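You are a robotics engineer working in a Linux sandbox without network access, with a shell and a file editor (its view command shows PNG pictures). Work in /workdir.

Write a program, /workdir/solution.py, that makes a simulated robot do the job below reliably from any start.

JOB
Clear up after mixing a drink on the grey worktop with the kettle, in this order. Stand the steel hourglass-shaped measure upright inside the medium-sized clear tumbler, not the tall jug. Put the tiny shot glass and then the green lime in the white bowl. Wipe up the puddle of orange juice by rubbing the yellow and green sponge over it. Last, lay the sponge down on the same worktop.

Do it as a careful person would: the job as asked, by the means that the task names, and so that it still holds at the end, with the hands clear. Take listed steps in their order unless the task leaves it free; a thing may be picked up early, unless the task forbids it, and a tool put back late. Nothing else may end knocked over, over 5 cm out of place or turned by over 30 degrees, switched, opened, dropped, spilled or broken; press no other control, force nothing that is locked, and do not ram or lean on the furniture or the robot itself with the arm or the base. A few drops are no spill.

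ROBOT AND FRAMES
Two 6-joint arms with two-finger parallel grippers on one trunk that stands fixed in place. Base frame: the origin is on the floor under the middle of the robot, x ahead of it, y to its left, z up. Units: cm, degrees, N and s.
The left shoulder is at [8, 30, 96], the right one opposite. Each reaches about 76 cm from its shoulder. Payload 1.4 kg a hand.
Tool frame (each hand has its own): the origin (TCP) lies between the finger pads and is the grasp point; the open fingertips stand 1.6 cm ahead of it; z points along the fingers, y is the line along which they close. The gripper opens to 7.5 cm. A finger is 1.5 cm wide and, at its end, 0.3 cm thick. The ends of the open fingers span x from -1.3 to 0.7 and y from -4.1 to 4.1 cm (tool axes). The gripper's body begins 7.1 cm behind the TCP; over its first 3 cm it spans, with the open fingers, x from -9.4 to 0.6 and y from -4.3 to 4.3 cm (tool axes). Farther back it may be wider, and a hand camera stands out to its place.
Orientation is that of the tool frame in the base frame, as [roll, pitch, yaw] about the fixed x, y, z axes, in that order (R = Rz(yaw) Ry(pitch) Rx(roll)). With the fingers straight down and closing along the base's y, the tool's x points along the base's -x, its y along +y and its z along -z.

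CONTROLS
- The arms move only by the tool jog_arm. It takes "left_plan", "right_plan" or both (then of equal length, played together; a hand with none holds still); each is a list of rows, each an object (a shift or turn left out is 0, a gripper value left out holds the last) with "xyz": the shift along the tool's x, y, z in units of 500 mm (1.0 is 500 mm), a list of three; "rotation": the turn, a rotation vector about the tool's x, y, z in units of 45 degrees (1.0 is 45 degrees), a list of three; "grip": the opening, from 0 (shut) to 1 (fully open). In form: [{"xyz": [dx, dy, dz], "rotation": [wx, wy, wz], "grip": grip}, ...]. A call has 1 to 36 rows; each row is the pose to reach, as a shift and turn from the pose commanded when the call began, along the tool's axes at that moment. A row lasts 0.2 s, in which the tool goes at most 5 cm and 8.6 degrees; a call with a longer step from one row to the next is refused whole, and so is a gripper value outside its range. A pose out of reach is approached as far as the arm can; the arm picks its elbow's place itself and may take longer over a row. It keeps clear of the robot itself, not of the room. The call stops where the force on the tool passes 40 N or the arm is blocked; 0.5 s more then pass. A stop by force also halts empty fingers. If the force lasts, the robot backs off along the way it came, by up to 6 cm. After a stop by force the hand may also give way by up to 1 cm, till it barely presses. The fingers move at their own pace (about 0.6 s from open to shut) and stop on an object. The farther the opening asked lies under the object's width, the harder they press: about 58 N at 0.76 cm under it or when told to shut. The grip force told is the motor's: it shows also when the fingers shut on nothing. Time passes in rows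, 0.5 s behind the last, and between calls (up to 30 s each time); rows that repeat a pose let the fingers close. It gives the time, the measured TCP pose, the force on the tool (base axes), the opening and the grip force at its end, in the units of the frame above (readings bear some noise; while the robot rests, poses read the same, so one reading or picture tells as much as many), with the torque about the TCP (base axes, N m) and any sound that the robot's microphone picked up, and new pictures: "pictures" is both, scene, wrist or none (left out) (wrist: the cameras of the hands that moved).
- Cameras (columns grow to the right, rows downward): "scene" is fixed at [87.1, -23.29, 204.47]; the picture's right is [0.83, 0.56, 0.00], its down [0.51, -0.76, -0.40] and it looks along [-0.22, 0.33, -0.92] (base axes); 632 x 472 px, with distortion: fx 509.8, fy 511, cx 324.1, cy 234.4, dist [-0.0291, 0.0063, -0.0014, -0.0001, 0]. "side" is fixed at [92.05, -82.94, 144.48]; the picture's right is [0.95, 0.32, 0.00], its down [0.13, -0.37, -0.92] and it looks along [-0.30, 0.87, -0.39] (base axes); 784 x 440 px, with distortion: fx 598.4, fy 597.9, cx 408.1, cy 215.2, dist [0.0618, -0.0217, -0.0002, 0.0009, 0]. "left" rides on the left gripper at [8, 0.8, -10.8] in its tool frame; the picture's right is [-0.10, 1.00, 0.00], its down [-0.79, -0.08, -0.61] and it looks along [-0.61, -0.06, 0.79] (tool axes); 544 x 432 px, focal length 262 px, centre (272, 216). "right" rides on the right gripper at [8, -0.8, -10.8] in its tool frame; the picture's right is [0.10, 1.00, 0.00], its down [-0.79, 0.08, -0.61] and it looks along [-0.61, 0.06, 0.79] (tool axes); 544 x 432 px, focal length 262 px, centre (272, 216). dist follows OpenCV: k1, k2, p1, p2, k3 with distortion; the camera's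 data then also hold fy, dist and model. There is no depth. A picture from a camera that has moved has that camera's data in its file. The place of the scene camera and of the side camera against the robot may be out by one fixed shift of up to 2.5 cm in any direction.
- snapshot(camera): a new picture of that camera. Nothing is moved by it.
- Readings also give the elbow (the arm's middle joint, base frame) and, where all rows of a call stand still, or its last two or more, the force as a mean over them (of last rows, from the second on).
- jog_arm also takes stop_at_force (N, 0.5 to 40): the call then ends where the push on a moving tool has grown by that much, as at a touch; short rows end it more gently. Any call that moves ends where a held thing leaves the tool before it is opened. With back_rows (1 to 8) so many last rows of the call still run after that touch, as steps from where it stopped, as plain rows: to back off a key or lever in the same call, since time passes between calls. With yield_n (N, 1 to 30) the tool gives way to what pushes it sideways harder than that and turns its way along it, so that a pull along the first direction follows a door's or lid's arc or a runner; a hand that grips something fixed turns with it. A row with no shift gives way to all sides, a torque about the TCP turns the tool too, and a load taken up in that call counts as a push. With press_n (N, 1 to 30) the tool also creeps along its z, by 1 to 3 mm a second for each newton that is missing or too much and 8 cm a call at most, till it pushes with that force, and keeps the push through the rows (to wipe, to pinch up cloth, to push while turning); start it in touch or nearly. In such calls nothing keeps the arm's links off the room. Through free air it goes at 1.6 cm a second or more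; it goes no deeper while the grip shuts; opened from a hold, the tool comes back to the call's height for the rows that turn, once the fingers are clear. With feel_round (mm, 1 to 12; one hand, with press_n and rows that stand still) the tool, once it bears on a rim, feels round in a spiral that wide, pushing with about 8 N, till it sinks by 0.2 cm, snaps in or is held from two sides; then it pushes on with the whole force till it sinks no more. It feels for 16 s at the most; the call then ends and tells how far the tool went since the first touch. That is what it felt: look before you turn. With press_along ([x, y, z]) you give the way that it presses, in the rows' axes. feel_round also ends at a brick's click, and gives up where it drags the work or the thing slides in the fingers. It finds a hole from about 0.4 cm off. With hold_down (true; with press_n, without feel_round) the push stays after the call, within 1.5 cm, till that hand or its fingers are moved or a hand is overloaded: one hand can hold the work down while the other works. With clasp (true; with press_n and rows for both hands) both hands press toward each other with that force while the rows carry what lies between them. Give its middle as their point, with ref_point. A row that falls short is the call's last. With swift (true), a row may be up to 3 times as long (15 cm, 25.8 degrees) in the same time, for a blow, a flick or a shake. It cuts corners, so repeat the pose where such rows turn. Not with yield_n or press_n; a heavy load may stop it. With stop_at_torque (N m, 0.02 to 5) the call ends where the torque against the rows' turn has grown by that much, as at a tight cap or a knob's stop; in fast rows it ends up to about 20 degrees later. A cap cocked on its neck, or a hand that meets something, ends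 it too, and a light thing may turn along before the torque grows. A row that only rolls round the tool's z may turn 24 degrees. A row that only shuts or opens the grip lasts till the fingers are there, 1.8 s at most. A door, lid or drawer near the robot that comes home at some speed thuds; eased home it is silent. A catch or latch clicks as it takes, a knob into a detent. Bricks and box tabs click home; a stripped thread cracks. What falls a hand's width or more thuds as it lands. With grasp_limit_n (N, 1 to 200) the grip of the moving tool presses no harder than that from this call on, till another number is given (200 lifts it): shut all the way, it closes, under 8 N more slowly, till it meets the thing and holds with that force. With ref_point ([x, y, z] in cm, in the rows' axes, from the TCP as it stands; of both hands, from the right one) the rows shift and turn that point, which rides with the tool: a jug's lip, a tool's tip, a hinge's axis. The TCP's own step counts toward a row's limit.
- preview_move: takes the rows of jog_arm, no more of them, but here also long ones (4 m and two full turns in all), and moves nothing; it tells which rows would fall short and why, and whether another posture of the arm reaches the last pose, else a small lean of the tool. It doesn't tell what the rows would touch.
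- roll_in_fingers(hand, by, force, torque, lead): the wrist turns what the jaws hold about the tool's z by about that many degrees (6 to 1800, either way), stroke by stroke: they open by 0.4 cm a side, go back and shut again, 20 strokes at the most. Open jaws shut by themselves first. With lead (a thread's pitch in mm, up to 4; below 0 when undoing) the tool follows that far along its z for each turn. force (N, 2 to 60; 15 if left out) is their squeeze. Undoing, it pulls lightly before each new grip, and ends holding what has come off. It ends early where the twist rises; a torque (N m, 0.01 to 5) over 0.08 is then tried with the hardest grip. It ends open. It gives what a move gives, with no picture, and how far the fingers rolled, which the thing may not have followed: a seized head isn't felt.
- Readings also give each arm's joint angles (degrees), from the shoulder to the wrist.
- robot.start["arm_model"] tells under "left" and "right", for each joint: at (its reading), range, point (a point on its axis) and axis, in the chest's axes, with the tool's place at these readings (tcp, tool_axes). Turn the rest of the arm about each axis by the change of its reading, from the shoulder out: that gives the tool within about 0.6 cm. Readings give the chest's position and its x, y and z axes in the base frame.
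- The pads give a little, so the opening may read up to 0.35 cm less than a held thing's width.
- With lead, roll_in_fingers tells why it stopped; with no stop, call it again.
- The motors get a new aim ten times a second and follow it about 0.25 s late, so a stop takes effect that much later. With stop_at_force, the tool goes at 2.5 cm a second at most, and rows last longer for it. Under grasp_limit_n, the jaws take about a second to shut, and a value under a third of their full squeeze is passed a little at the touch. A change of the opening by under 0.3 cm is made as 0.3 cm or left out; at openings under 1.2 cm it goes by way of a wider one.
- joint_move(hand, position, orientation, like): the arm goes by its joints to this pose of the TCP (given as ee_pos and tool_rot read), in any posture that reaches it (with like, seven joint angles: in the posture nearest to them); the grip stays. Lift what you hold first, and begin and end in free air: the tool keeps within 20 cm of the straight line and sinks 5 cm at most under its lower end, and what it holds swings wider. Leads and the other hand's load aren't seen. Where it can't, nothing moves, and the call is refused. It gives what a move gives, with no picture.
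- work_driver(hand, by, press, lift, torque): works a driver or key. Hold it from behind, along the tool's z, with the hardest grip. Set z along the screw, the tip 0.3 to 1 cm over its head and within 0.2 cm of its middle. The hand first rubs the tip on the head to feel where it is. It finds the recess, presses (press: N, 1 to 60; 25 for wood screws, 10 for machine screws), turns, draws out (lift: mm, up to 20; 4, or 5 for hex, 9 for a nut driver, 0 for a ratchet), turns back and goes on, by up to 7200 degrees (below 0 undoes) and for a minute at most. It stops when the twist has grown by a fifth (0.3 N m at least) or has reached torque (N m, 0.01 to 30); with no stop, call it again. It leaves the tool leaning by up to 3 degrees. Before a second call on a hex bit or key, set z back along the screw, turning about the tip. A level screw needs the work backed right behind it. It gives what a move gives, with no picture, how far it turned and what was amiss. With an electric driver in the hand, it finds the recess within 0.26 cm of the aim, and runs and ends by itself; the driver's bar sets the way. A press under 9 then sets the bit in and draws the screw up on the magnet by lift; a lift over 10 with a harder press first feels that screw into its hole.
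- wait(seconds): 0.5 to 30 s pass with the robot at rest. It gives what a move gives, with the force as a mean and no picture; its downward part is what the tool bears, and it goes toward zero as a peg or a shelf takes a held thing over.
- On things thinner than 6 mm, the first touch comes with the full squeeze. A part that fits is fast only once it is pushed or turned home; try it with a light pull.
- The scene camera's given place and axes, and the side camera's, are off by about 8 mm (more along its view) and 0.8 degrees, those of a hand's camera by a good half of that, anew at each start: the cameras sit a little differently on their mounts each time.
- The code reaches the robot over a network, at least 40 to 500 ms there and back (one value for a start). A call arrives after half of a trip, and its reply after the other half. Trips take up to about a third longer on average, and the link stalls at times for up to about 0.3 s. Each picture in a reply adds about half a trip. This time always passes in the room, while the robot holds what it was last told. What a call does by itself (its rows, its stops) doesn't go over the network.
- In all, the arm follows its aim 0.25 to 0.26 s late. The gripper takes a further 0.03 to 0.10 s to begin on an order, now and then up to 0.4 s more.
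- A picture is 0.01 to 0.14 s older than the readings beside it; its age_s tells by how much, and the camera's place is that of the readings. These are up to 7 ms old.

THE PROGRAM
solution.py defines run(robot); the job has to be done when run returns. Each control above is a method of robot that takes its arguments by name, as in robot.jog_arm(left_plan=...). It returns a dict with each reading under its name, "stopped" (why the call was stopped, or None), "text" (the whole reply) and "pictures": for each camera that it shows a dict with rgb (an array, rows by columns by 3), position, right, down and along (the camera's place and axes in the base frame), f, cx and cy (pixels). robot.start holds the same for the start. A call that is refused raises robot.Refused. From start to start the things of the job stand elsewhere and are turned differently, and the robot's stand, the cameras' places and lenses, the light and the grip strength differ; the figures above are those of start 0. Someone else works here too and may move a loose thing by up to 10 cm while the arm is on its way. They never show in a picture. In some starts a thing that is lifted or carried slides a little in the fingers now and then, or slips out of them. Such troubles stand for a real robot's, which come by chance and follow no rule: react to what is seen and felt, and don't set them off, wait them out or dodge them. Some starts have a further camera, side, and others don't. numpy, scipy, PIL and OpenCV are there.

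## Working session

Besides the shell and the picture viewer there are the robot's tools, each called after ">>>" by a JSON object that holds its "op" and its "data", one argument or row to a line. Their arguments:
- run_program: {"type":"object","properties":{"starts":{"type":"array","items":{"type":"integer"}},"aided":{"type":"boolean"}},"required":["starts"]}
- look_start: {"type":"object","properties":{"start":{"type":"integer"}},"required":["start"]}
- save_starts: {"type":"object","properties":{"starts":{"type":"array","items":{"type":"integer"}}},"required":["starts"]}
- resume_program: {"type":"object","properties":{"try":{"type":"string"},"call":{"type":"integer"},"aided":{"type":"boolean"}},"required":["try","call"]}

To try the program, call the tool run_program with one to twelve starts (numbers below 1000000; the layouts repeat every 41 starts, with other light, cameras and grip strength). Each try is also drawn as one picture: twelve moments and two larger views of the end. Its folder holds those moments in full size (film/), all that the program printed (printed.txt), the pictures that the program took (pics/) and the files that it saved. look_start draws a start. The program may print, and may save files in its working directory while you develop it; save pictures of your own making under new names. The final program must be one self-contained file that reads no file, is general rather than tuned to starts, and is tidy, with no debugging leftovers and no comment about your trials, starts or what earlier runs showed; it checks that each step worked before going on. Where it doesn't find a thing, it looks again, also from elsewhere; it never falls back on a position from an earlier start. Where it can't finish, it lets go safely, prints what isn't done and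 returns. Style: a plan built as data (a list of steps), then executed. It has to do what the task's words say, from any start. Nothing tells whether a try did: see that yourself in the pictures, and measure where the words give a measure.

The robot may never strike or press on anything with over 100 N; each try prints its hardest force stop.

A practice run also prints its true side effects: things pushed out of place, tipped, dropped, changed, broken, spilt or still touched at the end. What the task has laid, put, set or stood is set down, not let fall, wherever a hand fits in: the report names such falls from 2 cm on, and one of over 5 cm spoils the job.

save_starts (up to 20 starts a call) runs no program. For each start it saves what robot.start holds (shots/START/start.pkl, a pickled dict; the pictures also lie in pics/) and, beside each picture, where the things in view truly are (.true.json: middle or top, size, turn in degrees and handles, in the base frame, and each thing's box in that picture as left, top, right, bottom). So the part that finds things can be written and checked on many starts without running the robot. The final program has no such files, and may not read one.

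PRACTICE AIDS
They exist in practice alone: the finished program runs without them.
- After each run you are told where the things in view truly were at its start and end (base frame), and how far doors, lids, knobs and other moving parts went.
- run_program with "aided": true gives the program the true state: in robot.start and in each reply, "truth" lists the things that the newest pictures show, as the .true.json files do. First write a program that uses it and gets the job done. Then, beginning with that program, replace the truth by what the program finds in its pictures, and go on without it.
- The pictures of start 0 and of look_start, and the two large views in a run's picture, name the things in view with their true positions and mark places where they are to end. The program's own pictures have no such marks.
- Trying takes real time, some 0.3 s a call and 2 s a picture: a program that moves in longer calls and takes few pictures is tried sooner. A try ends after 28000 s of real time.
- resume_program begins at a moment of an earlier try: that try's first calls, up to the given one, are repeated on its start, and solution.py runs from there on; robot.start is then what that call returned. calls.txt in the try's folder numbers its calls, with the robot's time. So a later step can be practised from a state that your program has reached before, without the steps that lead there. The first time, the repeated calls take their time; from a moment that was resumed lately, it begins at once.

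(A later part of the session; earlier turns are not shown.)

```bash
cd /workdir; cat src/c_overhead.py src/d_world.py
```

```text
# ------------------------------------------------------------------------- finding things from above

class Overhead:
    """A picture redrawn as a plan of the worktop, and the finders that work on such plans."""

    STEP = 0.25
    MARGIN = 3.0

    def __init__(self, view, lens, worktop):
        self.view, self.lens, self.worktop = view, lens, worktop
        self.xs = np.arange(-self.MARGIN, WORKTOP[0], self.STEP)
        self.ys = np.arange(-WORKTOP[1] - self.MARGIN, 0, self.STEP)
        self.cells = worktop.world(grid(self.xs, self.ys, [0])).reshape(len(self.xs), len(self.ys), 3)

    def plan(self, name, height):
        return sample(self.view.maps[name], self.lens.project(self.cells + UP * height))

    def circles(self, name, height, radii, count=24):
        """For each direction in turn, plans of the values that lie at these radii from each cell."""
        fine = self.STEP / 2
        pad = int(max(radii) / fine) + 2
        xs, ys = (v[0] + fine * np.arange(-pad, 2 * len(v) + pad) for v in (self.xs, self.ys))
        pixels = self.lens.project(self.worktop.world(grid(xs[::4], ys[::4], [height])))
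        pixels = pixels.reshape(len(xs[::4]), len(ys[::4]), 2).astype(np.float32)
        pixels = cv2.warpAffine(pixels, np.eye(2, 3) * 4, (len(ys), len(xs)), borderMode=cv2.BORDER_REPLICATE)
        plan = cv2.remap(self.view.maps[name], pixels, None, cv2.INTER_CUBIC, borderMode=cv2.BORDER_REPLICATE)
        for spoke in compass(round_angles(count)):
            shifts = pad + np.round(np.outer(radii, spoke[:2]) / fine).astype(int)
            yield [plan[i:i + 2 * len(self.xs):2, j:j + 2 * len(self.ys):2] for i, j in shifts]

    def ring_scores(self, name, base=0.0):
        """How well each cell does as the middle of a round thing whose foot stands `base` high."""
        height = base + PROFILES[name][-1][0]

        def mean(values):
            total = count = 0
            for count, value in enumerate(values, 1):
                total = total + np.clip(value, -1, 1)
            return total / count

        if name == "tumbler":
            return mean((np.minimum(a, c) - b) / 0.06 for a, b, c in self.circles("light", height, (3.3, 3.85, 4.4)))
        if name == "shot glass":
            return mean((np.minimum(a, d) - np.minimum(b, c)) / 0.15
                        for a, b, c, d in self.circles("light", height, (1.2, 1.95, 2.15, 2.85)))
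        if name == "measure":
            step = mean((b - a) / 0.4 for a, b in self.circles("light", height, (1.65, 2.6)))
            plan = self.plan("light", height)
            dark = cv2.erode(blur(plan, 2), disc(5))
            glint = cv2.dilate(cv2.morphologyEx(self.plan("light", height - 3), cv2.MORPH_TOPHAT, disc(6)), disc(4))
            return 0.5 * step + 0.25 * np.clip(-dark / 0.4 - 1.5, -1, 1) + 0.25 * np.clip(glint / 0.4 - 1, -1, 1)
        if name == "bowl":
            return mean(np.minimum(b - c, a + 0.15) / 0.15 for a, b, c in self.circles("light", height, (5, 7.1, 7.9)))
        if name == "mug":
            cream = mean(2 * a - 1 for a, in self.circles("cream", height, (3.4,)))
            return (cream + mean((b - a) / 0.15 for a, b in self.circles("light", height, (2.9, 3.7)))) / 2
        ring = mean(np.clip(np.minimum(b - a - 0.2, -0.9 - a) / 0.3, 0, 1)
                    for a, b in self.circles("light", 2.3, (8.4, 9.4), 48))
        return ring + mean((-0.4 - a) / 0.3 for a, in self.circles("light", height, (4.5,))) / 2 - 0.5

    def best_ring(self, name, free, base=0.0):
        """The likeliest foot of a round thing among the `free` cells, and its score."""
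        own = self.worktop.own(self.cells)
        free = free & (own[..., 0] > 0) & (own[..., 0] < WORKTOP[0] - 8) & (own[..., 1] > -WORKTOP[1] - 1) & (own[..., 1] < -2)
        scores = np.where(free, blur(self.ring_scores(name, base), 0.6), -1)
        best = np.unravel_index(scores.argmax(), scores.shape)
        return self.cells[best] + UP * base, float(scores[best])

    def handle_yaw(self, name, foot):
        """The direction in which the mug's or the kettle's handle stands out."""
        yaws = round_angles(72)
        spots = {"mug": [(0, 6.6, z) for z in (3.5, 5, 6.5, 8)],
                 "kettle": [(0, 11.7, z) for z in (9, 13, 17)] + [(SWITCH, r, 4) for r in (10.5, 11, 11.5)]}[name]
        pixels = self.lens.project(np.stack([foot + compass(yaws + a) * r + UP * z for a, r, z in spots], 1))
        if name == "mug":
            values = sample(self.view.maps["cream"], pixels)
        else:
            values = np.clip(-sample(self.view.maps["light"], pixels), 0, 0.8)
        beside = np.maximum(np.roll(values, 3, 0), np.roll(values, -3, 0))
        return yaws[(values - 0.7 * beside).mean(1).argmax()]

    def blobs(self, colour, height, level=0.5):
        """Patches of a colour, largest first, as (area, cells, border)."""
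        mask = (blur(self.plan(colour, height), 0.7) > level).astype(np.uint8)
        found = []
        for contour in cv2.findContours(mask, cv2.RETR_EXTERNAL, cv2.CHAIN_APPROX_NONE)[0]:
            filled = cv2.drawContours(np.zeros_like(mask), [contour], 0, 1, -1) > 0
            found.append((filled.sum() * self.STEP ** 2, self.cells[filled],
                          self.cells[contour[:, 0, 1], contour[:, 0, 0]]))
        return sorted(found, key=lambda blob: -blob[0])

    def find_blob(self, name, base=0.0):
        """The foot and the long direction of the lime or the sponge, or None."""
        colour, height, low, high = {"lime": ("lime", LIME[2], 12, 32), "sponge": ("green", 2 * SPONGE[2], 30, 70)}[name]
        for area, cells, _ in self.blobs(colour, base + height):
            if low < area < high:
                long = np.linalg.eigh(np.cov(cells[:, :2].T))[1][:, 1]
                return cells.mean(0) + UP * base, bearing(long)
        return None

    def find_puddle(self):
        """The middle of the puddle and its border (anticlockwise, about the middle), or None."""
        for area, cells, border in self.blobs("orange", 0.0)[:1]:
            if area > 5:
                middle = cells.mean(0)
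                border = sum(np.roll(border - middle, k, 0) for k in (-1, 0, 1)) / 3
                if np.cross(border, np.roll(border, -1, 0))[:, 2].sum() < 0:
                    border = border[::-1]
                out = np.cross(unit(np.roll(border, -2, 0) - np.roll(border, 2, 0)), UP)
                return middle, (border + out * self.STEP / 2)[::2]
        return None


def find_worktop(view, lens):
    """The worktop's front corner at the wall and its turn, from its front, back and side edges."""
    depth, width = WORKTOP

    def strength(points, out):
        pixels = lens.project(points)
        edge = view.edge("bright", pixels, unit(lens.project(points + out) - pixels))
        return (edge / (1 + abs(edge)) * view.shows(pixels)).mean(-1)

    best = (-np.inf,)
    fronts, sides = np.arange(22, 65, 0.25), np.arange(20, 85, 0.25)
    for yaw in np.arange(-8, 8.1, 0.5):
        axes = turn(UP * yaw)
        lines = grid(fronts, np.linspace(-15, 30, 30), [TOP]).reshape(len(fronts), -1, 3) @ axes.T
        x = strength(lines, -axes[:, 0]) + strength(lines + depth * axes[:, 0], axes[:, 0])
        front = fronts[x.argmax()]
        lines = grid(sides, front + np.linspace(2, 0.6 * depth, 24), [TOP])[:, [1, 0, 2]]
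        y = strength(lines.reshape(len(sides), -1, 3) @ axes.T, axes[:, 1])
        y += 0.3 * (sides - sides[0]) / np.ptp(sides)
        if x.max() + y.max() > best[0]:
            best = (x.max() + y.max(), axes @ [front, sides[y.argmax()], TOP], yaw)
    return best[1:]


# -------------------------------------------------------------------------------- what the robot knows

class Cover:
    """Which body is nearest to the camera at each pixel."""

    def __init__(self, view, lens, bodies, bowl=None):
        self.view, self.lens, self.bowl = view, lens, bowl
        self.names = list(bodies)
        self.owner = np.full(view.size[::-1], -1, np.int16)
        self.depth = np.full(view.size[::-1], np.inf, np.float32)
        hulls = [(np.linalg.norm(hull.mean(0) - lens.place), k, hull)
                 for k, name in enumerate(self.names) for hull in bodies[name] if lens.depth(hull).max() > 1]
        for depth, k, hull in sorted(hulls, key=lambda entry: -entry[0]):
            polygon = cv2.convexHull(np.round(lens.project(hull)).astype(np.int32))
            for image, value in ((self.owner, k), (self.depth, float(depth))):
                cv2.fillConvexPoly(image, polygon, value)
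                cv2.polylines(image, [polygon], True, value, 5)

    def sees(self, points, name=None, bulk=0.0):
        """Which points lie in the picture with no other body in front of them."""
        pixels = self.lens.project(points)
        x, y = np.moveaxis(np.clip(np.round(pixels), 0, self.view.size - 1).astype(int), -1, 0)
        clear = self.depth[y, x] > np.linalg.norm(points - self.lens.place, axis=-1) + bulk
        if name in self.names:
            clear |= self.owner[y, x] == self.names.index(name)
        if self.bowl and name != "bowl":
            rim, (height, width) = self.bowl.foot, HOLLOWS["bowl"][-1]
            sight = self.lens.place - points
            crossing = points + sight * np.maximum(rim[2] + height - points[..., 2:], 0) / np.maximum(sight[..., 2:], 0.1)
            inside = (clear | (self.owner[y, x] == self.names.index("bowl"))) & (apart(crossing, rim) < width - 0.3)
            clear = np.where(apart(points, rim) < width, inside, clear)
        return clear & self.view.shows(pixels) & (self.lens.depth(points) > 3)


class World:
    """A Kalman filter over the things' poses and the errors of the cameras and joint readings."""

    SPREADS = {                              # shifts and turns that are expected before anything is seen
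        "scene": [1.6] * 3 + [0.6] * 3,      # of the overhead camera
        "joints": [0.45, 0.45, 0.45, 3.8, 2.6, 2.6, 0.5, 0.5, 0.5],     # of the six joints, then of the tool
        "mount": [0.45] * 3 + [0.3] * 3,     # of a hand camera
        "play": [0.15] * 3 + [0.35] * 3,     # of a hand, new with each picture
    }
    SEEN = {"puddle": 0.45, "lime": 0.4, "sponge": 0.4, "bowl": 0.35, "worktop": 0.35, "fingers": 0.3,
            "measure": 0.3, "tumbler": 0.3, "shot glass": 0.3}
    CLEAR = ("tumbler", "shot glass")

    def __init__(self, start):
        self.kinematics = {hand: Kinematics(start, hand) for hand in HANDS}
        self.state, self.spread, self.slots = np.zeros(0), np.zeros((0, 0)), {}
        self.things = {}
        self.holders = {}                    # the hands that carry things; these are kept in the tool frame
        self.unseen = set()                  # things that have not been seen since they were set down
        self.renew("scene", self.SPREADS["scene"])
        for hand in HANDS:
            for part in ("joints", "mount", "play"):
                self.renew((hand, part), self.SPREADS[part])

    def renew(self, key, spreads):
        """Forget what is known of these entries of the state, or add them."""
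        if key not in self.slots:
            self.slots[key] = len(self.state) + np.arange(len(spreads))
            self.state = np.pad(self.state, (0, len(spreads)))
            self.spread = np.pad(self.spread, (0, len(spreads)))
        slot = self.slots[key]
        self.state[slot] = self.spread[slot] = self.spread[:, slot] = 0
        self.loosen(key, spreads)

    def loosen(self, key, spreads):
        self.spread[self.slots[key], self.slots[key]] += np.square(spreads)

    def put(self, thing, doubt, holder=None):
        self.forget(thing.name)
        self.things[thing.name] = thing
        if holder:
            self.holders[thing.name] = holder
        self.renew(thing.name, doubt * self.freedom(thing.name))

    def forget(self, name):
        self.things.pop(name, None)
        self.holders.pop(name, None)
        self.unseen.discard(name)

    def freedom(self, name):
        """The shifts and turns that a thing can make, for each centimetre of doubt."""
        if name in self.holders:             # it slides mainly along its own upright axis
            return np.array([0.3, 0.04, 1, 0, 5, 0])
        raised = name == "lime" and self.things[name].foot[2] > TOP + 0.5
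        return np.array([1, 1, 0.4 * raised, 0, 0, {"lime": 10, "shot glass": 10, "sponge": 5, "worktop": 0.3}.get(name, 0)])

    def thing(self, name, state=None):
        if name not in self.things:
            raise Trouble(f"the {name} is not to be seen")
        change, thing = (self.state if state is None else state)[self.slots[name]], self.things[name]
        rotation, foot = turn(change[3:]), thing.foot + change[:3]
        if name in self.holders:
            closing, upright = np.array([0, 1, 0]), thing.axes[:, 2]
            foot = rotation @ (thing.foot + change[:3] @ [np.cross(closing, upright), closing, upright])
        return Thing(name, foot, rotation @ thing.axes, thing.border)

    def standing(self):
        return [self.thing(name) for name in self.things if name not in self.holders]

    def load(self, hand):
        return next((self.thing(name) for name, holder in self.holders.items() if holder == hand), None)

    def errors(self, hand, state=None):
        """The errors of an arm's joint readings, and the shift that keeps its tool near where it is read."""
        arm, errors = self.kinematics[hand], (self.state if state is None else state)[self.slots[hand, "joints"]]
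        return errors[:6], errors[6:] + arm.tcp - arm.forward(arm.at + errors[:6])[0]

    def pose_at(self, hand, joints, state=None):
        """Where the tool truly is when the joints read so."""
        arm, play = self.kinematics[hand], (self.state if state is None else state)[self.slots[hand, "play"]]
        errors, shift = self.errors(hand, state)
        place, axes = arm.forward(joints + errors + arm.nudges(tuple(joints)) @ shift)
        return place + play[:3], turn(play[3:]) @ axes

    def true_pose(self, hand, reply, state=None):
        return self.pose_at(hand, self.kinematics[hand].inverse(*tool_pose(reply, hand))[0], state)

    def read_joints(self, hand, place, axes):
        """How the joints read when the tool truly is there."""
        arm, (errors, shift) = self.kinematics[hand], self.errors(hand)
        target, axes = place - shift, turn(-self.state[self.slots[hand, "play"]][3:]) @ axes
        joints = arm.inverse(target, axes)[0] - errors
        for _ in range(4):
            target = target + 0.8 * np.clip(place - self.pose_at(hand, joints)[0], -0.7, 0.7)
            closer, reach = arm.inverse(target, axes)
            if reach < 0.3:
                break
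            joints = closer - errors
        return joints

    def lens(self, view, state=None, in_hand=False):
        """A picture's camera in the base frame, or a hand camera in its tool's frame."""
        state = self.state if state is None else state
        if view.camera == "scene":
            error = state[self.slots["scene"]]
            return view.lens.at(view.lens.place + error[:3], turn(error[3:]) @ view.lens.axes)
        read_place, read_axes = tool_pose(view.reply, view.camera)
        error = state[self.slots[view.camera, "mount"]]
        place = read_axes.T @ (view.lens.place - read_place) + error[:3]
        axes = turn(error[3:]) @ read_axes.T @ view.lens.axes
        if in_hand:
            return view.lens.at(place, axes)
        tool_place, tool_axes = self.true_pose(view.camera, view.reply, state)
        return view.lens.at(tool_place + tool_axes @ place, tool_axes @ axes)

    def cover(self, view, without=()):
        bodies = {thing.name: thing.hulls() for thing in self.standing() if thing.name not in self.CLEAR + without}
        for hand, arm in self.kinematics.items():
            place, axes = self.true_pose(hand, view.reply)
            bodies[hand] = [place + hull @ axes.T for hull in hand_hulls(view.reply[hand + "_finger_gap"])]
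            if self.load(hand):
                bodies[hand] += [place + hull @ axes.T for hull in self.load(hand).hulls()]
            if view.camera != hand:
                joints = np.vstack([arm.skeleton(arm.inverse(place, axes)[0]), place + axes @ [-4.4, 0, -9]])
                ball = unit(grid([-1, 0, 1], [-1, 0, 1], [-1, 0, 1]))
                bodies[hand] += [np.vstack([a + 4.5 * ball, b + 4.5 * ball]) for a, b in zip(joints, joints[1:])]
                bodies[hand] += [place + (ball * r + [x, y, z]) @ axes.T for x, y, z, r in hand_balls(GAP)[-4:]]
        return Cover(view, self.lens(view), bodies, self.thing("bowl") if "bowl" in bodies else None)

    def track(self, view, name, cover=None, doubt=0.0, spotted=False):
        """Search a picture for a thing's outline near where it is expected, and learn from it.

        With `doubt` the thing may have been moved about that far; a thing that has been `spotted`
        in this very picture is not searched for. Returns how well the outline was seen, or None
        if it is out of sight.
        """
        hand, in_hand = view.camera, name == "fingers" or name in self.holders
        keys = ["scene"] if hand == "scene" else [(hand, "mount")] + [(hand, "joints"), (hand, "play")] * (not in_hand)
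        slots = np.concatenate([self.slots[key] for key in keys + [name] if key in self.slots])
        lens = self.lens(view, in_hand=in_hand)
        edges = finger_outline(view.reply[hand + "_finger_gap"]) if name == "fingers" else self.thing(name).outline(lens.place)
        points = np.vstack([edge[1] for edge in edges])
        if name == "fingers":
            shown = view.shows(lens.project(points))
        elif in_hand:
            shown = Cover(view, lens, {hand: hand_hulls(view.reply[hand + "_finger_gap"])}).sees(points, bulk=4)
            if name == "lime":               # its top lies in the hand's shadow
                shown &= self.thing(name).own(points)[:, 2] < 3.3
        else:
            shown = cover.sees(points, name)
        if shown.sum() < max(12, (0.35 if hand == "scene" else 0.22) * len(shown)):
            return None
        kinds, normals = (v[shown] for v in outline_normals(lens, edges))
        own = points[shown] if name == "fingers" else self.thing(name).own(points[shown])

        def pixels(change):
            state = self.state.copy()
            state[slots] += change
            return self.lens(view, state, in_hand).project(own if name == "fingers" else self.thing(name, state).world(own))

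        def fitted(spreads):
            spread = self.spread[np.ix_(slots, slots)] + np.diag(np.pad(spreads, (len(slots) - 6, 0)) ** 2)
            scope = np.diag(np.pad(0.2 * self.freedom(name), (len(slots) - 6, 0)) ** 2) if spotted else spread
            return OutlineFit(view, pixels, kinds, normals, spread, scope)

        fit = fitted(np.zeros(6))
        if doubt and (in_hand or shown.mean() > 0.35):
            moved = fitted(doubt * self.freedom(name))
            if moved.score > max(fit.score + (0.06 if hand == "scene" else 0.2), self.SEEN[name] + 0.12):
                self.loosen(name, doubt * self.freedom(name))
                fit = moved
        if fit.score > self.SEEN[name]:
            gain = self.spread[:, slots] @ fit.rows.T @ np.linalg.inv(fit.total)
            self.state = self.state + gain @ fit.surprise
            self.spread = self.spread - gain @ fit.total @ gain.T
            self.unseen.discard(name)
        return fit.score


def outline_normals(lens, edges):
    """Each outline point's kind of edge and its outward normal in the picture."""
    points, tangents, out = (np.vstack([edge[k] for edge in edges]) for k in (1, 2, 3))
    pixels = lens.project(points)
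    normals = unit(lens.project(points + 0.02 * unit(tangents)) - pixels)[:, ::-1] * [1, -1]
    normals *= np.sign(((lens.project(points + 0.02 * unit(out)) - pixels) * normals).sum(-1, keepdims=True))
    return np.concatenate([[edge[0]] * len(edge[1]) for edge in edges]), normals


class OutlineFit:
    """Fits an outline to a picture. `pixels` gives its points for a change of some parameters."""

    def __init__(self, view, pixels, kinds, normals, spread, scope):
        self.view, self.pixels, self.kinds, self.normals, self.spread = view, pixels, kinds, normals, spread
        self.change = np.zeros(len(spread))
        self.search(scope)
        for reach in (4.5, 3.0, 2.0)[kinds[0] not in ("green", "lime"):]:
            self.refine(reach)
        self.score = float(self.grade(self.pixels(self.change)))

    def strength(self, pixels):
        """Edge strengths at pixels of shape (..., points, 2)."""
        result = np.zeros(pixels.shape[:-1], np.float32)
        for kind in set(self.kinds):
            these = self.kinds == kind
            result[..., these] = self.view.edge(kind, pixels[..., these, :], self.normals[these])
        return result * self.view.shows(pixels, 1)

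    def grade(self, pixels):
        strength = self.strength(pixels)
        return (strength / (1 + abs(strength))).mean(-1)

    def linearise(self):
        now = self.pixels(self.change)
        steps = 0.01 * np.eye(len(self.change))
        return now, np.stack([(self.pixels(self.change + step) - now) / 0.01 for step in steps], -1)

    def search(self, scope):
        """Try the outline on a grid along the three ways in which it is least certain."""
        now, slopes = self.linearise()
        values, vectors = np.linalg.eigh(scope)
        root = vectors * np.sqrt(np.maximum(values, 0))
        _, sizes, ways = np.linalg.svd(np.einsum("ni,nij->nj", self.normals, slopes) @ root, full_matrices=False)
        sizes, ways = sizes[:3] * np.sqrt(2 / len(now)), ways[:3]
        centre, half = np.zeros(3), np.full(3, 3.5)
        while True:
            step = max(1.2, (np.prod(np.maximum(2 * half * sizes, 1.2)) / 9000) ** (1 / 3))
            counts = np.floor(half * sizes / step).astype(int)
            tries = centre + grid(*[np.arange(-n, n + 1) * step / max(size, 1e-6) for n, size in zip(counts, sizes)])
            changes = tries @ ways @ root.T
            shifts = (changes @ slopes.reshape(-1, len(root)).T).astype(np.float32)
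            grades = self.grade(now.astype(np.float32) + shifts.reshape(len(tries), -1, 2))
            best = (grades - 0.006 * np.square(tries).sum(1)).argmax()
            centre, half = tries[best], 2 * step / np.maximum(sizes, 1e-6)
            if step <= 1.2:
                self.change = changes[best]
                return

    def refine(self, reach):
        """Match each point to the nearest edge along its normal, and solve for the parameters."""
        now, slopes = self.linearise()
        offsets = np.arange(-reach, reach + 0.01, 0.25)
        strength = self.strength(now + offsets[:, None, None] * self.normals)
        peaks = np.zeros_like(strength)
        peaks[1:-1] = np.where((strength[1:-1] >= strength[:-2]) & (strength[1:-1] > strength[2:]), strength[1:-1], 0)
        peaks = peaks / (1 + abs(peaks)) * np.exp(-0.5 * (offsets[:, None] / reach) ** 2)
        found, quality = offsets[peaks.argmax(0)], peaks.max(0)
        self.rows = np.einsum("ni,nij->nj", self.normals, slopes)
        self.surprise = found + self.rows @ self.change
        shared = np.column_stack([self.normals, np.ones(len(now))]) * 0.45
        expected = self.rows @ self.spread @ self.rows.T + shared @ shared.T
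        misfit = found
        for _ in range(3):
            noise = np.where(quality > 0.2, 0.35 * (1 + misfit ** 2) / np.maximum(quality, 0.2), 1e4)
            self.total = expected + np.diag(noise)
            weights = np.linalg.solve(self.total, self.surprise)
            misfit = noise * weights
        self.change = self.spread @ self.rows.T @ weights
```

```bash
cd /workdir; cat src/e_eyes.py src/f_planner.py
```

```text
class Eyes:
    """Turns pictures into knowledge of the world."""

    FOUND = {"bowl": 0.3, "kettle": 0.2, "mug": 0.4, "tumbler": 0.3, "shot glass": 0.5, "measure": 0.55}
    ORDER = ("puddle", "lime", "sponge", "bowl", "kettle", "mug", "tumbler", "shot glass", "measure")
    HOMES = {"measure": "tumbler", "shot glass": "bowl", "lime": "bowl"}

    def __init__(self, world):
        self.world = world

    def open(self, reply, camera):
        """A picture, balanced against the worktop's grey."""
        world, view = self.world, View(reply, camera)
        if camera != "scene":
            world.renew((camera, "play"), world.SPREADS["play"])
            world.loosen((camera, "joints"), 0.05)
        if "worktop" not in world.things:
            view.balance(view.lens.project(grid(np.arange(50, 80), np.arange(-25, 25), [TOP])))
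            corner, yaw = find_worktop(view, view.lens)
            world.put(Thing("worktop", corner, turn(UP * yaw)), 3.0)
        cells = world.thing("worktop").world(grid(np.arange(1, 50, 1.5), np.arange(-70, -5, 1.5), [0]))
        view.balance(world.lens(view).project(cells[world.cover(view).sees(cells)]))
        return view

    def follow(self, view, watched=()):
        """Track all that a picture shows. Returns the scores of the things that should show."""
        world, scores = self.world, {}
        load = world.load(view.camera)
        if load and load.name != "sponge":                  # a squeezed sponge has lost its shape
            world.loosen(load.name, 0.15 * world.freedom(load.name))
            for doubt in (1.0, 2.0):
                scores[load.name] = world.track(view, load.name, doubt=doubt)
                if (scores[load.name] or 0) > world.SEEN[load.name]:
                    break
        elif view.camera != "scene" and not load:
            world.track(view, "fingers")
        cover = world.cover(view)
        for name in sorted(world.SEEN, key=lambda name: name in watched):
            if name in world.things and name not in world.holders:
                scores[name] = world.track(view, name, cover, doubt=1.0 * (name in watched))
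        return {name: score for name, score in scores.items() if score is not None}

    def find(self, view, names, scores):
        """Search a whole picture for these things. Returns the names of those that it shows in new places.

        A known thing is put elsewhere only if its outline fits there better than by its `scores`.
        """
        world = self.world
        plan = Overhead(view, world.lens(view), world.thing("worktop"))
        sought, found = [name for name in self.ORDER if name in names], []
        for name in list(sought):
            thing = self.spot(plan, name, tuple(sought))
            if thing and name in world.things:
                trial = copy.deepcopy(world)
                trial.put(thing, 3.0)
                score = trial.track(view, name, trial.cover(view, tuple(sought)), spotted=True) or 0
                if apart(thing.foot, world.thing(name).foot) < 1.2 or score < max(scores.get(name, 0), world.SEEN[name]) + 0.08:
                    thing = None
            if thing:
                world.put(thing, 3.0)
                found.append(name)
            sought.remove(name)
        cover = world.cover(view)
        for name in found:
            if name in world.SEEN:
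                world.track(view, name, cover, spotted=True)
        return found

    def find_toppled(self, view, name):
        """Search a picture for a thing that has fallen on its side in its container."""
        world, fits = self.world, []
        middle, cover = world.thing(self.HOMES[name]).foot + 2.6 * UP, world.cover(view)
        for axes in attitude(round_angles(18), 95.5):
            trial = copy.deepcopy(world)
            trial.put(Thing(name, middle - axes[:, 2] * world.thing(name).height / 2, axes), 0.6)
            fits.append((trial.track(view, name, cover) or 0, trial.thing(name)))
        score, thing = max(fits, key=lambda fit: fit[0])
        if score > 0.22:
            world.put(thing, 0.3)

    def juice(self, view, cells):
        """Which of these points on the worktop a picture shows, and which of them it shows wet."""
        seen = self.world.cover(view).sees(cells)
        return seen, seen & (sample(blur(view.maps["orange"], 1.0), self.world.lens(view).project(cells)) > 0.15)

    def spot(self, plan, name, unknown):
        """The thing as the plan shows it, on the worktop or in its container, or None."""
        world = self.world
        home = world.thing(self.HOMES[name]) if self.HOMES.get(name) in world.things else None
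        if name == "puddle":
            puddle = plan.find_puddle()
            return puddle and Thing(name, puddle[0], np.eye(3), puddle[1])
        if name in ("lime", "sponge"):
            blob = plan.find_blob(name)
            if blob and home and within(blob[0], home):
                blob = plan.find_blob(name, HOLLOWS[home.name][0][0] + 0.4)
            return blob and Thing(name, blob[0], turn(UP * blob[1]))
        contents = tuple(thing for thing, container in self.HOMES.items() if container == name)
        cover, rims = world.cover(plan.view, unknown + contents), plan.cells + UP * PROFILES[name][-1][0]
        free = cover.sees(rims, bulk=50)
        for thing in world.standing():
            if thing.name in PROFILES and thing.name not in unknown + contents:
                free &= apart(plan.cells, thing.foot) > radius(thing.name) + radius(name) - 0.5
        options = [plan.best_ring(name, free)]
        if home:
            floor, room = HOLLOWS[home.name][0]
            inside = (apart(plan.cells, home.foot) < room - 1) & cover.sees(rims + UP * floor)
            options.append(plan.best_ring(name, inside, floor))
        foot, score = max(options, key=lambda option: option[1])
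        if score < self.FOUND[name]:
            return None
        return Thing(name, foot, turn(UP * (plan.handle_yaw(name, foot) if name in BOXES else 0.0)))


def radius(name):
    return max(r for _, r in PROFILES[name])


def apart(points, other):
    """Distance in plan."""
    return np.linalg.norm((points - other)[..., :2], axis=-1)


def within(point, container):
    return apart(point, container.foot) < HOLLOWS[container.name][-1][1] - 1


# ---------------------------------------------------------------------------------------- planning

@dataclass(frozen=True)
class Grip:
    """How a thing is held."""
    seats: tuple                             # (height of a point on its axis, how far that is ahead of the TCP, cost)
    width: float
    force: float
    skews: tuple = ()                        # allowed angles between the hand's heading and its long axis
    sways: tuple = (0,)                      # allowed slopes of the line along which the fingers close
    give: float = 0.8                        # by how much the fingers may close beyond its width

    @property
    def opening(self):
        return min(self.width + 2.2, GAP)

    def fits(self, gap):
        return self.width - self.give < gap < self.width + 0.9


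GRIPS = {
    "measure": Grip(((7.8, 0, 0), (8.4, 0.1, 1), (8.5, 0.8, 2.5)), 4.2, 35, give=1.2),
    "shot glass": Grip(((4.5, 0, 0), (5.3, 0.1, 1.2), (5.7, 0.7, 3), (5.9, 1.5, 8)), 4.6, 35),
    "lime": Grip(((2.5, 0.2, 0), (2.7, 0.7, 1.2)), 4.75, 25, (0, -15, 15, -30, 30), (0, -12, 12), 1.2),
    "sponge": Grip(((2.4, 0, 0),), 6.2, 12, (0,), (0, -10, 10, -20, 20), 4.4),
}


@dataclass
class Goal:
    """Places where a thing may be set down."""
    feet: np.ndarray
    costs: np.ndarray
    entry: float                             # height of its foot from which it goes straight down
    tilts: tuple = (0,)                      # by how much it may be tilted as it is let go
    support: str = "worktop"
    yaws: np.ndarray = None                  # how it may be turned, if that matters
    strokes: np.ndarray = None               # shifts that it must be able to make there
    sight: np.ndarray = None                 # a line of sight that the arm should leave open


@dataclass
class Move:
    """A hand's pose at a thing; `held` is that thing in the tool frame."""
    cost: float
    hand: str = None
    place: np.ndarray = None
    axes: np.ndarray = None
    held: Thing = None
    slant: float = 0.0                       # of the load at the start of its way down

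    def way_down(self, entry):
        """Places and axes in which the load sinks from the entry height and comes upright."""
        foot, shares = self.place + self.axes @ self.held.foot, np.linspace(1, 0, 7)
        slanted = leaned(self.axes, self.slant * np.maximum(1.2 * shares - 0.2, 0))
        rise = max(entry - foot[2], 2.0) + 0.035 * self.slant
        return foot + np.outer(rise * shares, UP) - slanted @ self.held.foot, slanted


def leaned(axes, angle):
    """The tool's axes with the fingers raised by an angle."""
    return axes @ turn(np.multiply.outer(angle, [0, -1.0, 0]))


def seen_from(thing, place, axes):
    return Thing(thing.name, axes.T @ (thing.foot - place), axes.T @ thing.axes)


class Planner:
    """Chooses poses and routes by reach and clearance among the things as they stand now."""

    SPARE = 0.3                              # reach that is always kept in hand

    def __init__(self, world, without=None):
        self.arms = world.kinematics
        self.errors = {hand: world.errors(hand) for hand in HANDS}
        self.things = {thing.name: thing for thing in world.standing() if thing.name not in ("puddle", without)}
        self.target = None                   # a wide container, to which the fingers may come closer

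    def spare(self, hand, place, axes):
        return self.arms[hand].spare(place, axes, *self.errors[hand])

    def distance(self, points, ignored=()):
        middle = points.reshape(-1, 3).mean(0)
        extent = apart(points, middle).max() + 18
        return np.min([thing.distance(points) + 0.25 * (name == self.target) for name, thing in self.things.items()
                       if name == "worktop" or (name not in ignored and apart(thing.foot, middle) < extent)], axis=0)

    def balls(self, hand, place, axes, gap):
        """The middles and radii of balls that fill the hand and its arm, for arrays of poses."""
        arm, balls = self.arms[hand], hand_balls(round(gap, 1))
        bones = arm.skeleton(arm.inverse(place, axes)[0])
        links = np.einsum("kb,nbi->nki", [[0, 1, 0, 0], [0, .7, .3, 0], [0, .35, .65, 0], [0, 0, 1, 0], [0, 0, 0, 1]], bones)
        return np.concatenate([place[:, None] + apply(axes[:, None], balls[:, :3]), links], 1), np.r_[balls[:, 3], [4.5] * 5]

    def clearance(self, hand, place, axes, gap):
        points, radii = self.balls(hand, place, axes, gap)
        return (self.distance(points) - radii).min(1)

    def hiding(self, hand, place, axes, sight):
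        """A cost that grows as the arm comes near a line of sight."""
        points, radii = self.balls(hand, place, axes, GAP)
        distances = np.linalg.norm(np.cross(points - sight[0], unit(sight[1] - sight[0])), axis=-1)
        return np.maximum(14 - (distances - radii).min(1), 0)

    def load_clearance(self, place, axes, held, support=None):
        points = place[:, None] + apply(axes[:, None], np.unique(np.vstack(held.hulls()), axis=0))
        if support:
            points = points + UP * np.maximum(TOP + 2 - points[..., 2:], 0)
        return self.distance(points, (support,)).min(1)

    def costs(self, hand, place, axes, gap):
        """What speaks against each pose; infinite where it cannot be taken."""
        spare = self.spare(hand, place, axes)
        costs, able = np.full(len(place), np.inf), spare > self.SPARE
        if able.any():
            clear = self.clearance(hand, place[able], axes[able], gap)
            costs[able] = (np.interp(clear, [0, 0.4, 0.9, 1.6], [5, 1.8, 0.5, 0], np.inf)
                           + np.interp(spare[able], [self.SPARE, 0.8, 1.5, 2.5], [4, 1.2, 0.35, 0]))
        return costs

    def awkwardness(self, hand, place, axes):
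        joints = self.arms[hand].inverse(place, axes)[0]
        lean = np.degrees(np.arccos(np.clip(-axes[:, 2, 2], -1, 1)))
        return ((lean - 30) / 35) ** 2 + ((joints[:, 4] - 90) / 50) ** 2 + (joints[:, 5] / 90) ** 2

    def grasps(self, thing):
        """All ways to take a thing, the best first, each with a key for how it then sits in the hand."""
        grip = GRIPS[thing.name]
        headings = (thing.yaw + np.add.outer([0, 180], grip.skews).ravel()) if grip.skews else round_angles(40)
        leans = np.r_[-40:70:5] if grip.skews else np.r_[-40:50:5, 50:86:2.5]
        options = grid(headings, leans, grip.sways, range(len(grip.seats)))
        axes = attitude(options[:, 0], options[:, 1]) @ turn(np.outer(options[:, 2], [1, 0, 0]))
        height, ahead, risk = np.array(grip.seats)[options[:, 3].astype(int)].T
        place = thing.world(np.outer(height, UP)) - ahead[:, None] * axes[:, :, 2]
        skews = (options[:, 0] - thing.yaw + 90) % 180 - 90 if grip.skews else 0
        moves = []
        for hand in HANDS:
            costs = np.maximum(self.costs(hand, place, axes, grip.opening),
                               self.costs(hand, *self.stand_off(hand, place, axes), grip.opening))
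            costs += self.awkwardness(hand, place, axes) + (options[:, 2] / 12) ** 2 + (skews / 20) ** 2 + risk
            moves += [(Move(costs[k], hand, place[k], axes[k]), (hand, *options[k, 1:]))
                      for k in np.flatnonzero(np.isfinite(costs))]
        return sorted(moves, key=lambda move: move[0].cost)

    def grasp(self, thing, goal):
        """The best way to take a thing so that it can then be brought to the goal."""
        best, onward = Move(np.inf), {}
        for move, key in self.grasps(thing):
            if move.cost >= best.cost:
                break
            move.held = seen_from(thing, move.place, move.axes)
            if key not in onward:
                onward[key] = self.set_down(move.hand, move.held, goal, best.cost - move.cost).cost
            move.cost += onward[key]
            best = move if move.cost < best.cost else best
        return best

    def placings(self, hand, held, goal, limit):
        """The reachable poses that put a load at the goal, and their costs without regard to clearance."""
        yaws, tilts = grid(round_angles(40) if goal.yaws is None else goal.yaws, goal.tilts).T
        axes, pivot = leaned(turn(np.outer(yaws, UP)) @ held.axes.T, tilts), held.pivot
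        offsets, middle = pivot - axes @ held.world(pivot), goal.feet.mean(0)
        hopeful = self.spare(hand, middle + offsets, axes) > -np.linalg.norm(goal.feet - middle, axis=1).max() - 1
        which, way = grid(np.arange(len(goal.feet)), np.flatnonzero(hopeful)).T
        place, axes = goal.feet[which] + offsets[way], axes[way]
        costs = goal.costs[which] + (tilts[way] / (1 + max(goal.tilts))) ** 2 + self.awkwardness(hand, place, axes)
        able = costs < limit
        able[able] = self.spare(hand, place[able], axes[able]) > self.SPARE
        return place[able], axes[able], costs[able]

    def set_down(self, hand, held, goal, limit=np.inf, near=None):
        """The best way to bring what a hand holds to the goal, if possible `near` an earlier choice."""
        self.target = "bowl" if goal.support == "bowl" else None
        place, axes, costs = self.placings(hand, held, goal, limit)
        if near:
            costs += np.linalg.norm(place - near.place, axis=1) / 5 + np.linalg.norm(axes - near.axes, axis=(1, 2))
        if goal.sight is not None:
            costs += self.hiding(hand, place + UP * (goal.entry - TOP), axes, goal.sight)
        best, gap, order = Move(limit), GRIPS[held.name].width + 0.8, np.argsort(costs)
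        for first in range(0, len(order), 150):
            batch = order[first:first + 150]
            if costs[batch[0]] >= best.cost:
                break
            strains = self.costs(hand, place[batch], axes[batch], gap)
            for _, strain, k in sorted(zip(costs[batch] + strains, strains, batch))[:20]:
                if costs[k] + strain >= best.cost:
                    break
                way_out = self.stand_off(hand, place[k], axes[k], np.array([0.3, 0.6, 1]))
                strain = max(strain, self.costs(hand, *way_out, gap).max())
                if goal.strokes is not None:
                    strain = max(strain, self.stroke_costs(Move(0.0, hand, place[k], axes[k], held), goal.strokes).max())
                for slant in (0, 10, 20):
                    move = Move(costs[k] + slant / 15, hand, place[k], axes[k], held, slant)
                    if move.cost + strain < best.cost:
                        move.cost += max(strain, self.costs(hand, *move.way_down(goal.entry), gap).max())
                        best = move if move.cost < best.cost else best
        return best if best.hand else Move(np.inf)

    def stroke_costs(self, move, strokes):
        """What speaks against sliding a load over the worktop by each of these shifts."""
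        poses = move.place + strokes, np.tile(move.axes, (len(strokes), 1, 1))
        clear = self.load_clearance(*poses, move.held, "worktop")
        return (self.costs(move.hand, *poses, GRIPS[move.held.name].width - 1)
                + np.where(clear < 0.3, np.inf, np.maximum(1.5 - clear, 0) ** 2))

    def raising(self, hand, place, axes, most):
        """The least turn in the arm's plane, of `most` at most, that brings each pose well within reach."""
        arm, angles = self.arms[hand], np.arange(0, most + 1, 2.5)
        across = unit(np.cross(place + axes @ arm.wrist - arm.foot, UP))
        raised = turn(across[..., None, :] * angles[:, None]) @ axes[..., None, :, :]
        spare = np.minimum(self.spare(hand, place[..., None, :], raised), self.SPARE + 0.7)
        return across * angles[spare.argmax(-1)][..., None]

    def retreats(self, hand, place, axes, rises=(0, 3, 6, 10, 15), backs=(0, 5, 10, 18)):
        """The pose itself, then the reachable ones so far above and behind it."""
        places = place + grid(rises, backs)[1:] @ [UP, unit((self.arms[hand].foot - place) * [1, 1, 0])]
        turned = turn(self.raising(hand, places, axes, 45)) @ axes
        able = self.spare(hand, places, turned) > 0.5 * self.SPARE
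        return [(place, axes)] + list(zip(places[able], turned[able]))

    def stand_off(self, hand, place, axes, share=1.0):
        """The pose from which the hand comes in to a grasp and to which it withdraws, or a share of the way."""
        up, back, part = 4.0 * UP, -3.0 * axes[..., :, 2], np.asarray(share)[..., None]
        return place + up * part + back * part ** 2, turn(part * self.raising(hand, place + up + back, axes, 12.5)) @ axes

    def step_back(self, hand, pose, gap, sight):
        """A near and free pose in which the arm leaves a line of sight open."""
        places, axes = (np.array(part) for part in zip(*self.retreats(hand, *pose)))
        lengths = np.linalg.norm(places - pose[0], axis=1)
        costs = self.costs(hand, places, axes, gap) + self.hiding(hand, places, axes, sight) + abs(lengths - 11) / 3
        return places[costs.argmin()], axes[costs.argmin()]

    def route(self, hand, start, end, gap, held=None):
        """Poses between which the joints can go straight, from start to end, clear of everything."""
        if self.spare(hand, *end) < 0:
            raise Trouble("a pose is out of reach")
        arm, nodes = self.arms[hand], [self.retreats(hand, *pose) for pose in (start, end)]
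        joints = [np.array([arm.inverse(*pose)[0] for pose in poses]) for poses in nodes]
        ends = np.array([start[0], end[0]])

        def clear(place, axes):
            clearance = self.clearance(hand, place, axes, gap)
            return np.minimum(clearance, self.load_clearance(place, axes, held)) if held else clearance

        at_ends = clear(ends, np.array([start[1], end[1]])) - 0.3
        if at_ends[1] < -0.6:
            raise Trouble("there is no room for the hand")

        def leg(a, b, margin):
            length = np.linalg.norm(arm.forward(a)[0] - arm.forward(b)[0]) + abs(a - b).max() / 4
            place, axes = arm.forward(np.linspace(a, b, int(length / 1.5) + 2))
            needed = np.minimum(margin, (at_ends + 0.25 * np.linalg.norm(place[:, None] - ends, axis=-1)).min(1))
            overhang = np.maximum(3 - self.things["worktop"].own(place)[:, 0], 0).mean() if held else 0
            return length * (1 + overhang) if (clear(place, axes) >= needed).all() else np.inf

        for margin in (2.5, 1.5, 0.7):
            out, home = (np.array([leg(side[0], node, margin) for node in side]) for side in joints)
            spans = np.linalg.norm(np.array([p for p, _ in nodes[0]])[:, None] - [p for p, _ in nodes[1]], axis=-1)
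            least, best = out[:, None] + spans + home, (np.inf,)
            for i, j in zip(*np.unravel_index(np.argsort(least, axis=None), least.shape)):
                if not least[i, j] < best[0] - 8:
                    break
                best = min(best, (out[i] + leg(joints[0][i], joints[1][j], margin) + home[j], i, j))
            if np.isfinite(best[0]):
                return [nodes[0][best[1]], nodes[1][best[2]], end]
        raise Trouble("no clear route")
```

```bash
cd /workdir; cat src/g_arm.py; ls runs/020_start53 runs/020_start53/*/ | head -60; head -20 runs/020_start53/calls.txt | cut -c1-250
```

```text
# ------------------------------------------------------------------------------------------- moving

class Arm:
    """Drives one hand to true poses, making up for its joints' friction and sag."""

    FRICTION = np.array([0.2, 0.55, 0.5, 0.4, 0.3, 0.27])      # by how much each joint trails

    def __init__(self, job, hand):
        self.job, self.world, self.hand = job, job.world, hand
        self.kinematics = job.world.kinematics[hand]
        self.trim = np.zeros(6)
        self.start_afresh()

    def start_afresh(self):
        self.command = tool_pose(self.job.reply, self.hand)
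        self.aim, self.way = self.joints, np.zeros(6)

    @property
    def joints(self):
        return self.kinematics.inverse(*tool_pose(self.job.reply, self.hand))[0]

    @property
    def pose(self):
        return self.world.true_pose(self.hand, self.job.reply)

    @property
    def gap(self):
        return self.job.reply[self.hand + "_finger_gap"]

    @property
    def gripping(self):
        return self.job.reply[self.hand + "_grasp_force"] > 2

    @property
    def holding(self):
        load = self.world.load(self.hand)
        return bool(load) and self.gripping and self.gap > 1.2

    def jog(self, rows, **options):
        self.job.reply = self.job.robot.jog_arm(**{self.hand + "_plan": rows}, **options)
        return self.job.reply["stopped"] or ("out of reach" if "out of reach" in self.job.reply["text"] else None)

    def follow(self, poses, pace=3.5, gap=None, learn=True, **options):
        """Go through these poses at `pace` cm a row. Returns why the arm stopped short, or None."""
        goals, commands = [self.world.read_joints(self.hand, *pose) for pose in poses], []
        if abs(goals - np.clip(goals, *self.kinematics.range.T)).max() > 6:
            raise Trouble(f"the {self.hand} arm cannot take that posture")
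        for goal in goals:
            places, axes = self.kinematics.forward(np.linspace(self.aim, goal, 9))
            shift = np.linalg.norm(np.diff(places, axis=0), axis=1).max()
            angle = np.linalg.norm(turn_of(axes[1:] @ axes[:-1].transpose(0, 2, 1)), axis=1).max()
            steps = int(8 * max(shift, angle / 1.7) / pace) + 1
            self.way = np.clip(self.way + (goal - self.aim) / 0.15, -1, 1)
            commands += list(np.linspace(self.aim, goal, steps + 1)[1:] + self.trim + self.way * self.FRICTION)
            self.aim = goal
        commands = np.clip(commands + commands[-1:], *self.kinematics.range.T)
        commands[:, 2] = np.maximum(commands[:, 2], self.kinematics.bend + 10)
        commands = self.limited(list(zip(*self.kinematics.forward(commands))))
        for first in range(0, len(commands), 36):
            place, axes = self.command
            rows = [{"xyz": (axes.T @ (p - place) / 50).tolist(), "rotation": (turn_of(axes.T @ a) / 45).tolist()}
                    for p, a in commands[first:first + 36]]
            if gap is not None:
                rows[0]["grip"] = min(gap / GAP, 1.0)
            stopped = self.jog(rows, **options)
            if stopped:
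                self.start_afresh()
                return stopped
            self.command = commands[first:first + 36][-1]
        if learn:
            self.trim = np.clip(self.trim + 0.7 * (self.aim - self.joints), -2, 2)
        return None

    def limited(self, commands):
        """The commands with steps put in wherever one is longer than a row may be."""
        result = [self.command]
        for place, axes in commands:
            last_place, last_axes = result[-1]
            rotation = turn_of(last_axes.T @ axes)
            steps = int(max(np.linalg.norm(place - last_place) / 4.8, np.linalg.norm(rotation) / 8.3)) + 1
            result += [(last_place + (place - last_place) * k / steps, last_axes @ turn(rotation * k / steps))
                       for k in range(1, steps + 1)]
        return result[1:]

    def move(self, poses, pace=3.5, **options):
        stopped = self.follow(poses, pace, **options)
        if stopped and "blocked" in stopped:                 # friction alone can look like that, once
            nearest = np.argmin([np.linalg.norm(place - self.pose[0]) for place, _ in poses])
            stopped = self.follow(poses[nearest:], pace, **options)
        if stopped:
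            raise Trouble(f"the {self.hand} arm was stopped: {stopped}")
        if self.world.load(self.hand) and not self.holding:
            raise Trouble(f"the {self.hand} hand has lost its load")

    def settle(self, pose, tolerance=0.25, pace=1.5):
        """Go to a near pose and correct what is left over."""
        for _ in range(3):
            self.move([pose], pace)
            if np.linalg.norm((self.pose[0] - pose[0]) * [1, 1, 0.7]) < tolerance:
                return

    def stand_off(self, place, axes, share=1.0):
        return Planner(self.world).stand_off(self.hand, place, axes, share)

    def withdraw(self):
        place, axes = self.pose
        self.move([self.stand_off(place, axes, share) for share in (0.2, 0.4, 0.7, 1.0)], 1.2)

    def rise(self, height):
        """Go straight up by so much, raising the fingers where the reach demands it."""
        self.move(Planner(self.world).retreats(self.hand, *self.pose, np.linspace(0, height, 6), [0]), 1.5)

    def travel(self, pose, gap=None):
        load = self.world.load(self.hand)
        route = Planner(self.world).route(self.hand, self.pose, pose, max(self.gap, gap or 0), load)
        self.move(route, 2.5 if load else 3.5, gap=gap)

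    def grip(self, gap, force=None):
        options = {"grasp_limit_n": force} if force else {}
        self.jog([{"grip": float(np.clip(gap / GAP, 0, 1))}] * 2, **options)


runs/020_start53:
calls.txt
film
film.png
log.txt
ov
pics
printed.txt
rec.pkl
snap.pkl
solution.py

runs/020_start53/film/:
00_0s.png
01_24s.png
02_44s.png
03_71s.png
04_96s.png
05_117s.png
06_151s.png
07_179s.png
08_220s.png
09_259s.png
10_311s.png
11_362s.png

runs/020_start53/ov/:
001_scene.jpg
002_scene.jpg
003_left.jpg
004_left.jpg
005_left.jpg
006_left.jpg
007_right.jpg
008_right.jpg
009_right.jpg
010_right.jpg
011_scene.jpg
012_scene.jpg
013_left.jpg
014_left.jpg
015_left.jpg
016_left.jpg
017_right.jpg
018_right.jpg
019_right.jpg
020_right.jpg
021_scene.jpg
022_scene.jpg
023_left.jpg
024_left.jpg
025_left.jpg
026_left.jpg
027_right.jpg
028_right.jpg
029_right.jpg
030_right.jpg
031_scene.jpg
032_scene.jpg
033_left.jpg
1 1.9 s jog_arm
2 5.2 s jog_arm
3 7.5 s jog_arm
4 9.4 s jog_arm
5 12.4 s jog_arm
6 14.9 s jog_arm
7 15.8 s jog_arm
8 19.6 s jog_arm
9 20.5 s jog_arm
10 24.3 s jog_arm
11 25.2 s jog_arm
12 29.4 s jog_arm
13 32.4 s jog_arm
14 33.3 s jog_arm
15 36.9 s jog_arm
16 37.8 s jog_arm
17 42.8 s jog_arm
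18 43.7 s jog_arm
19 46.6 s jog_arm
20 47.5 s jog_arm
```

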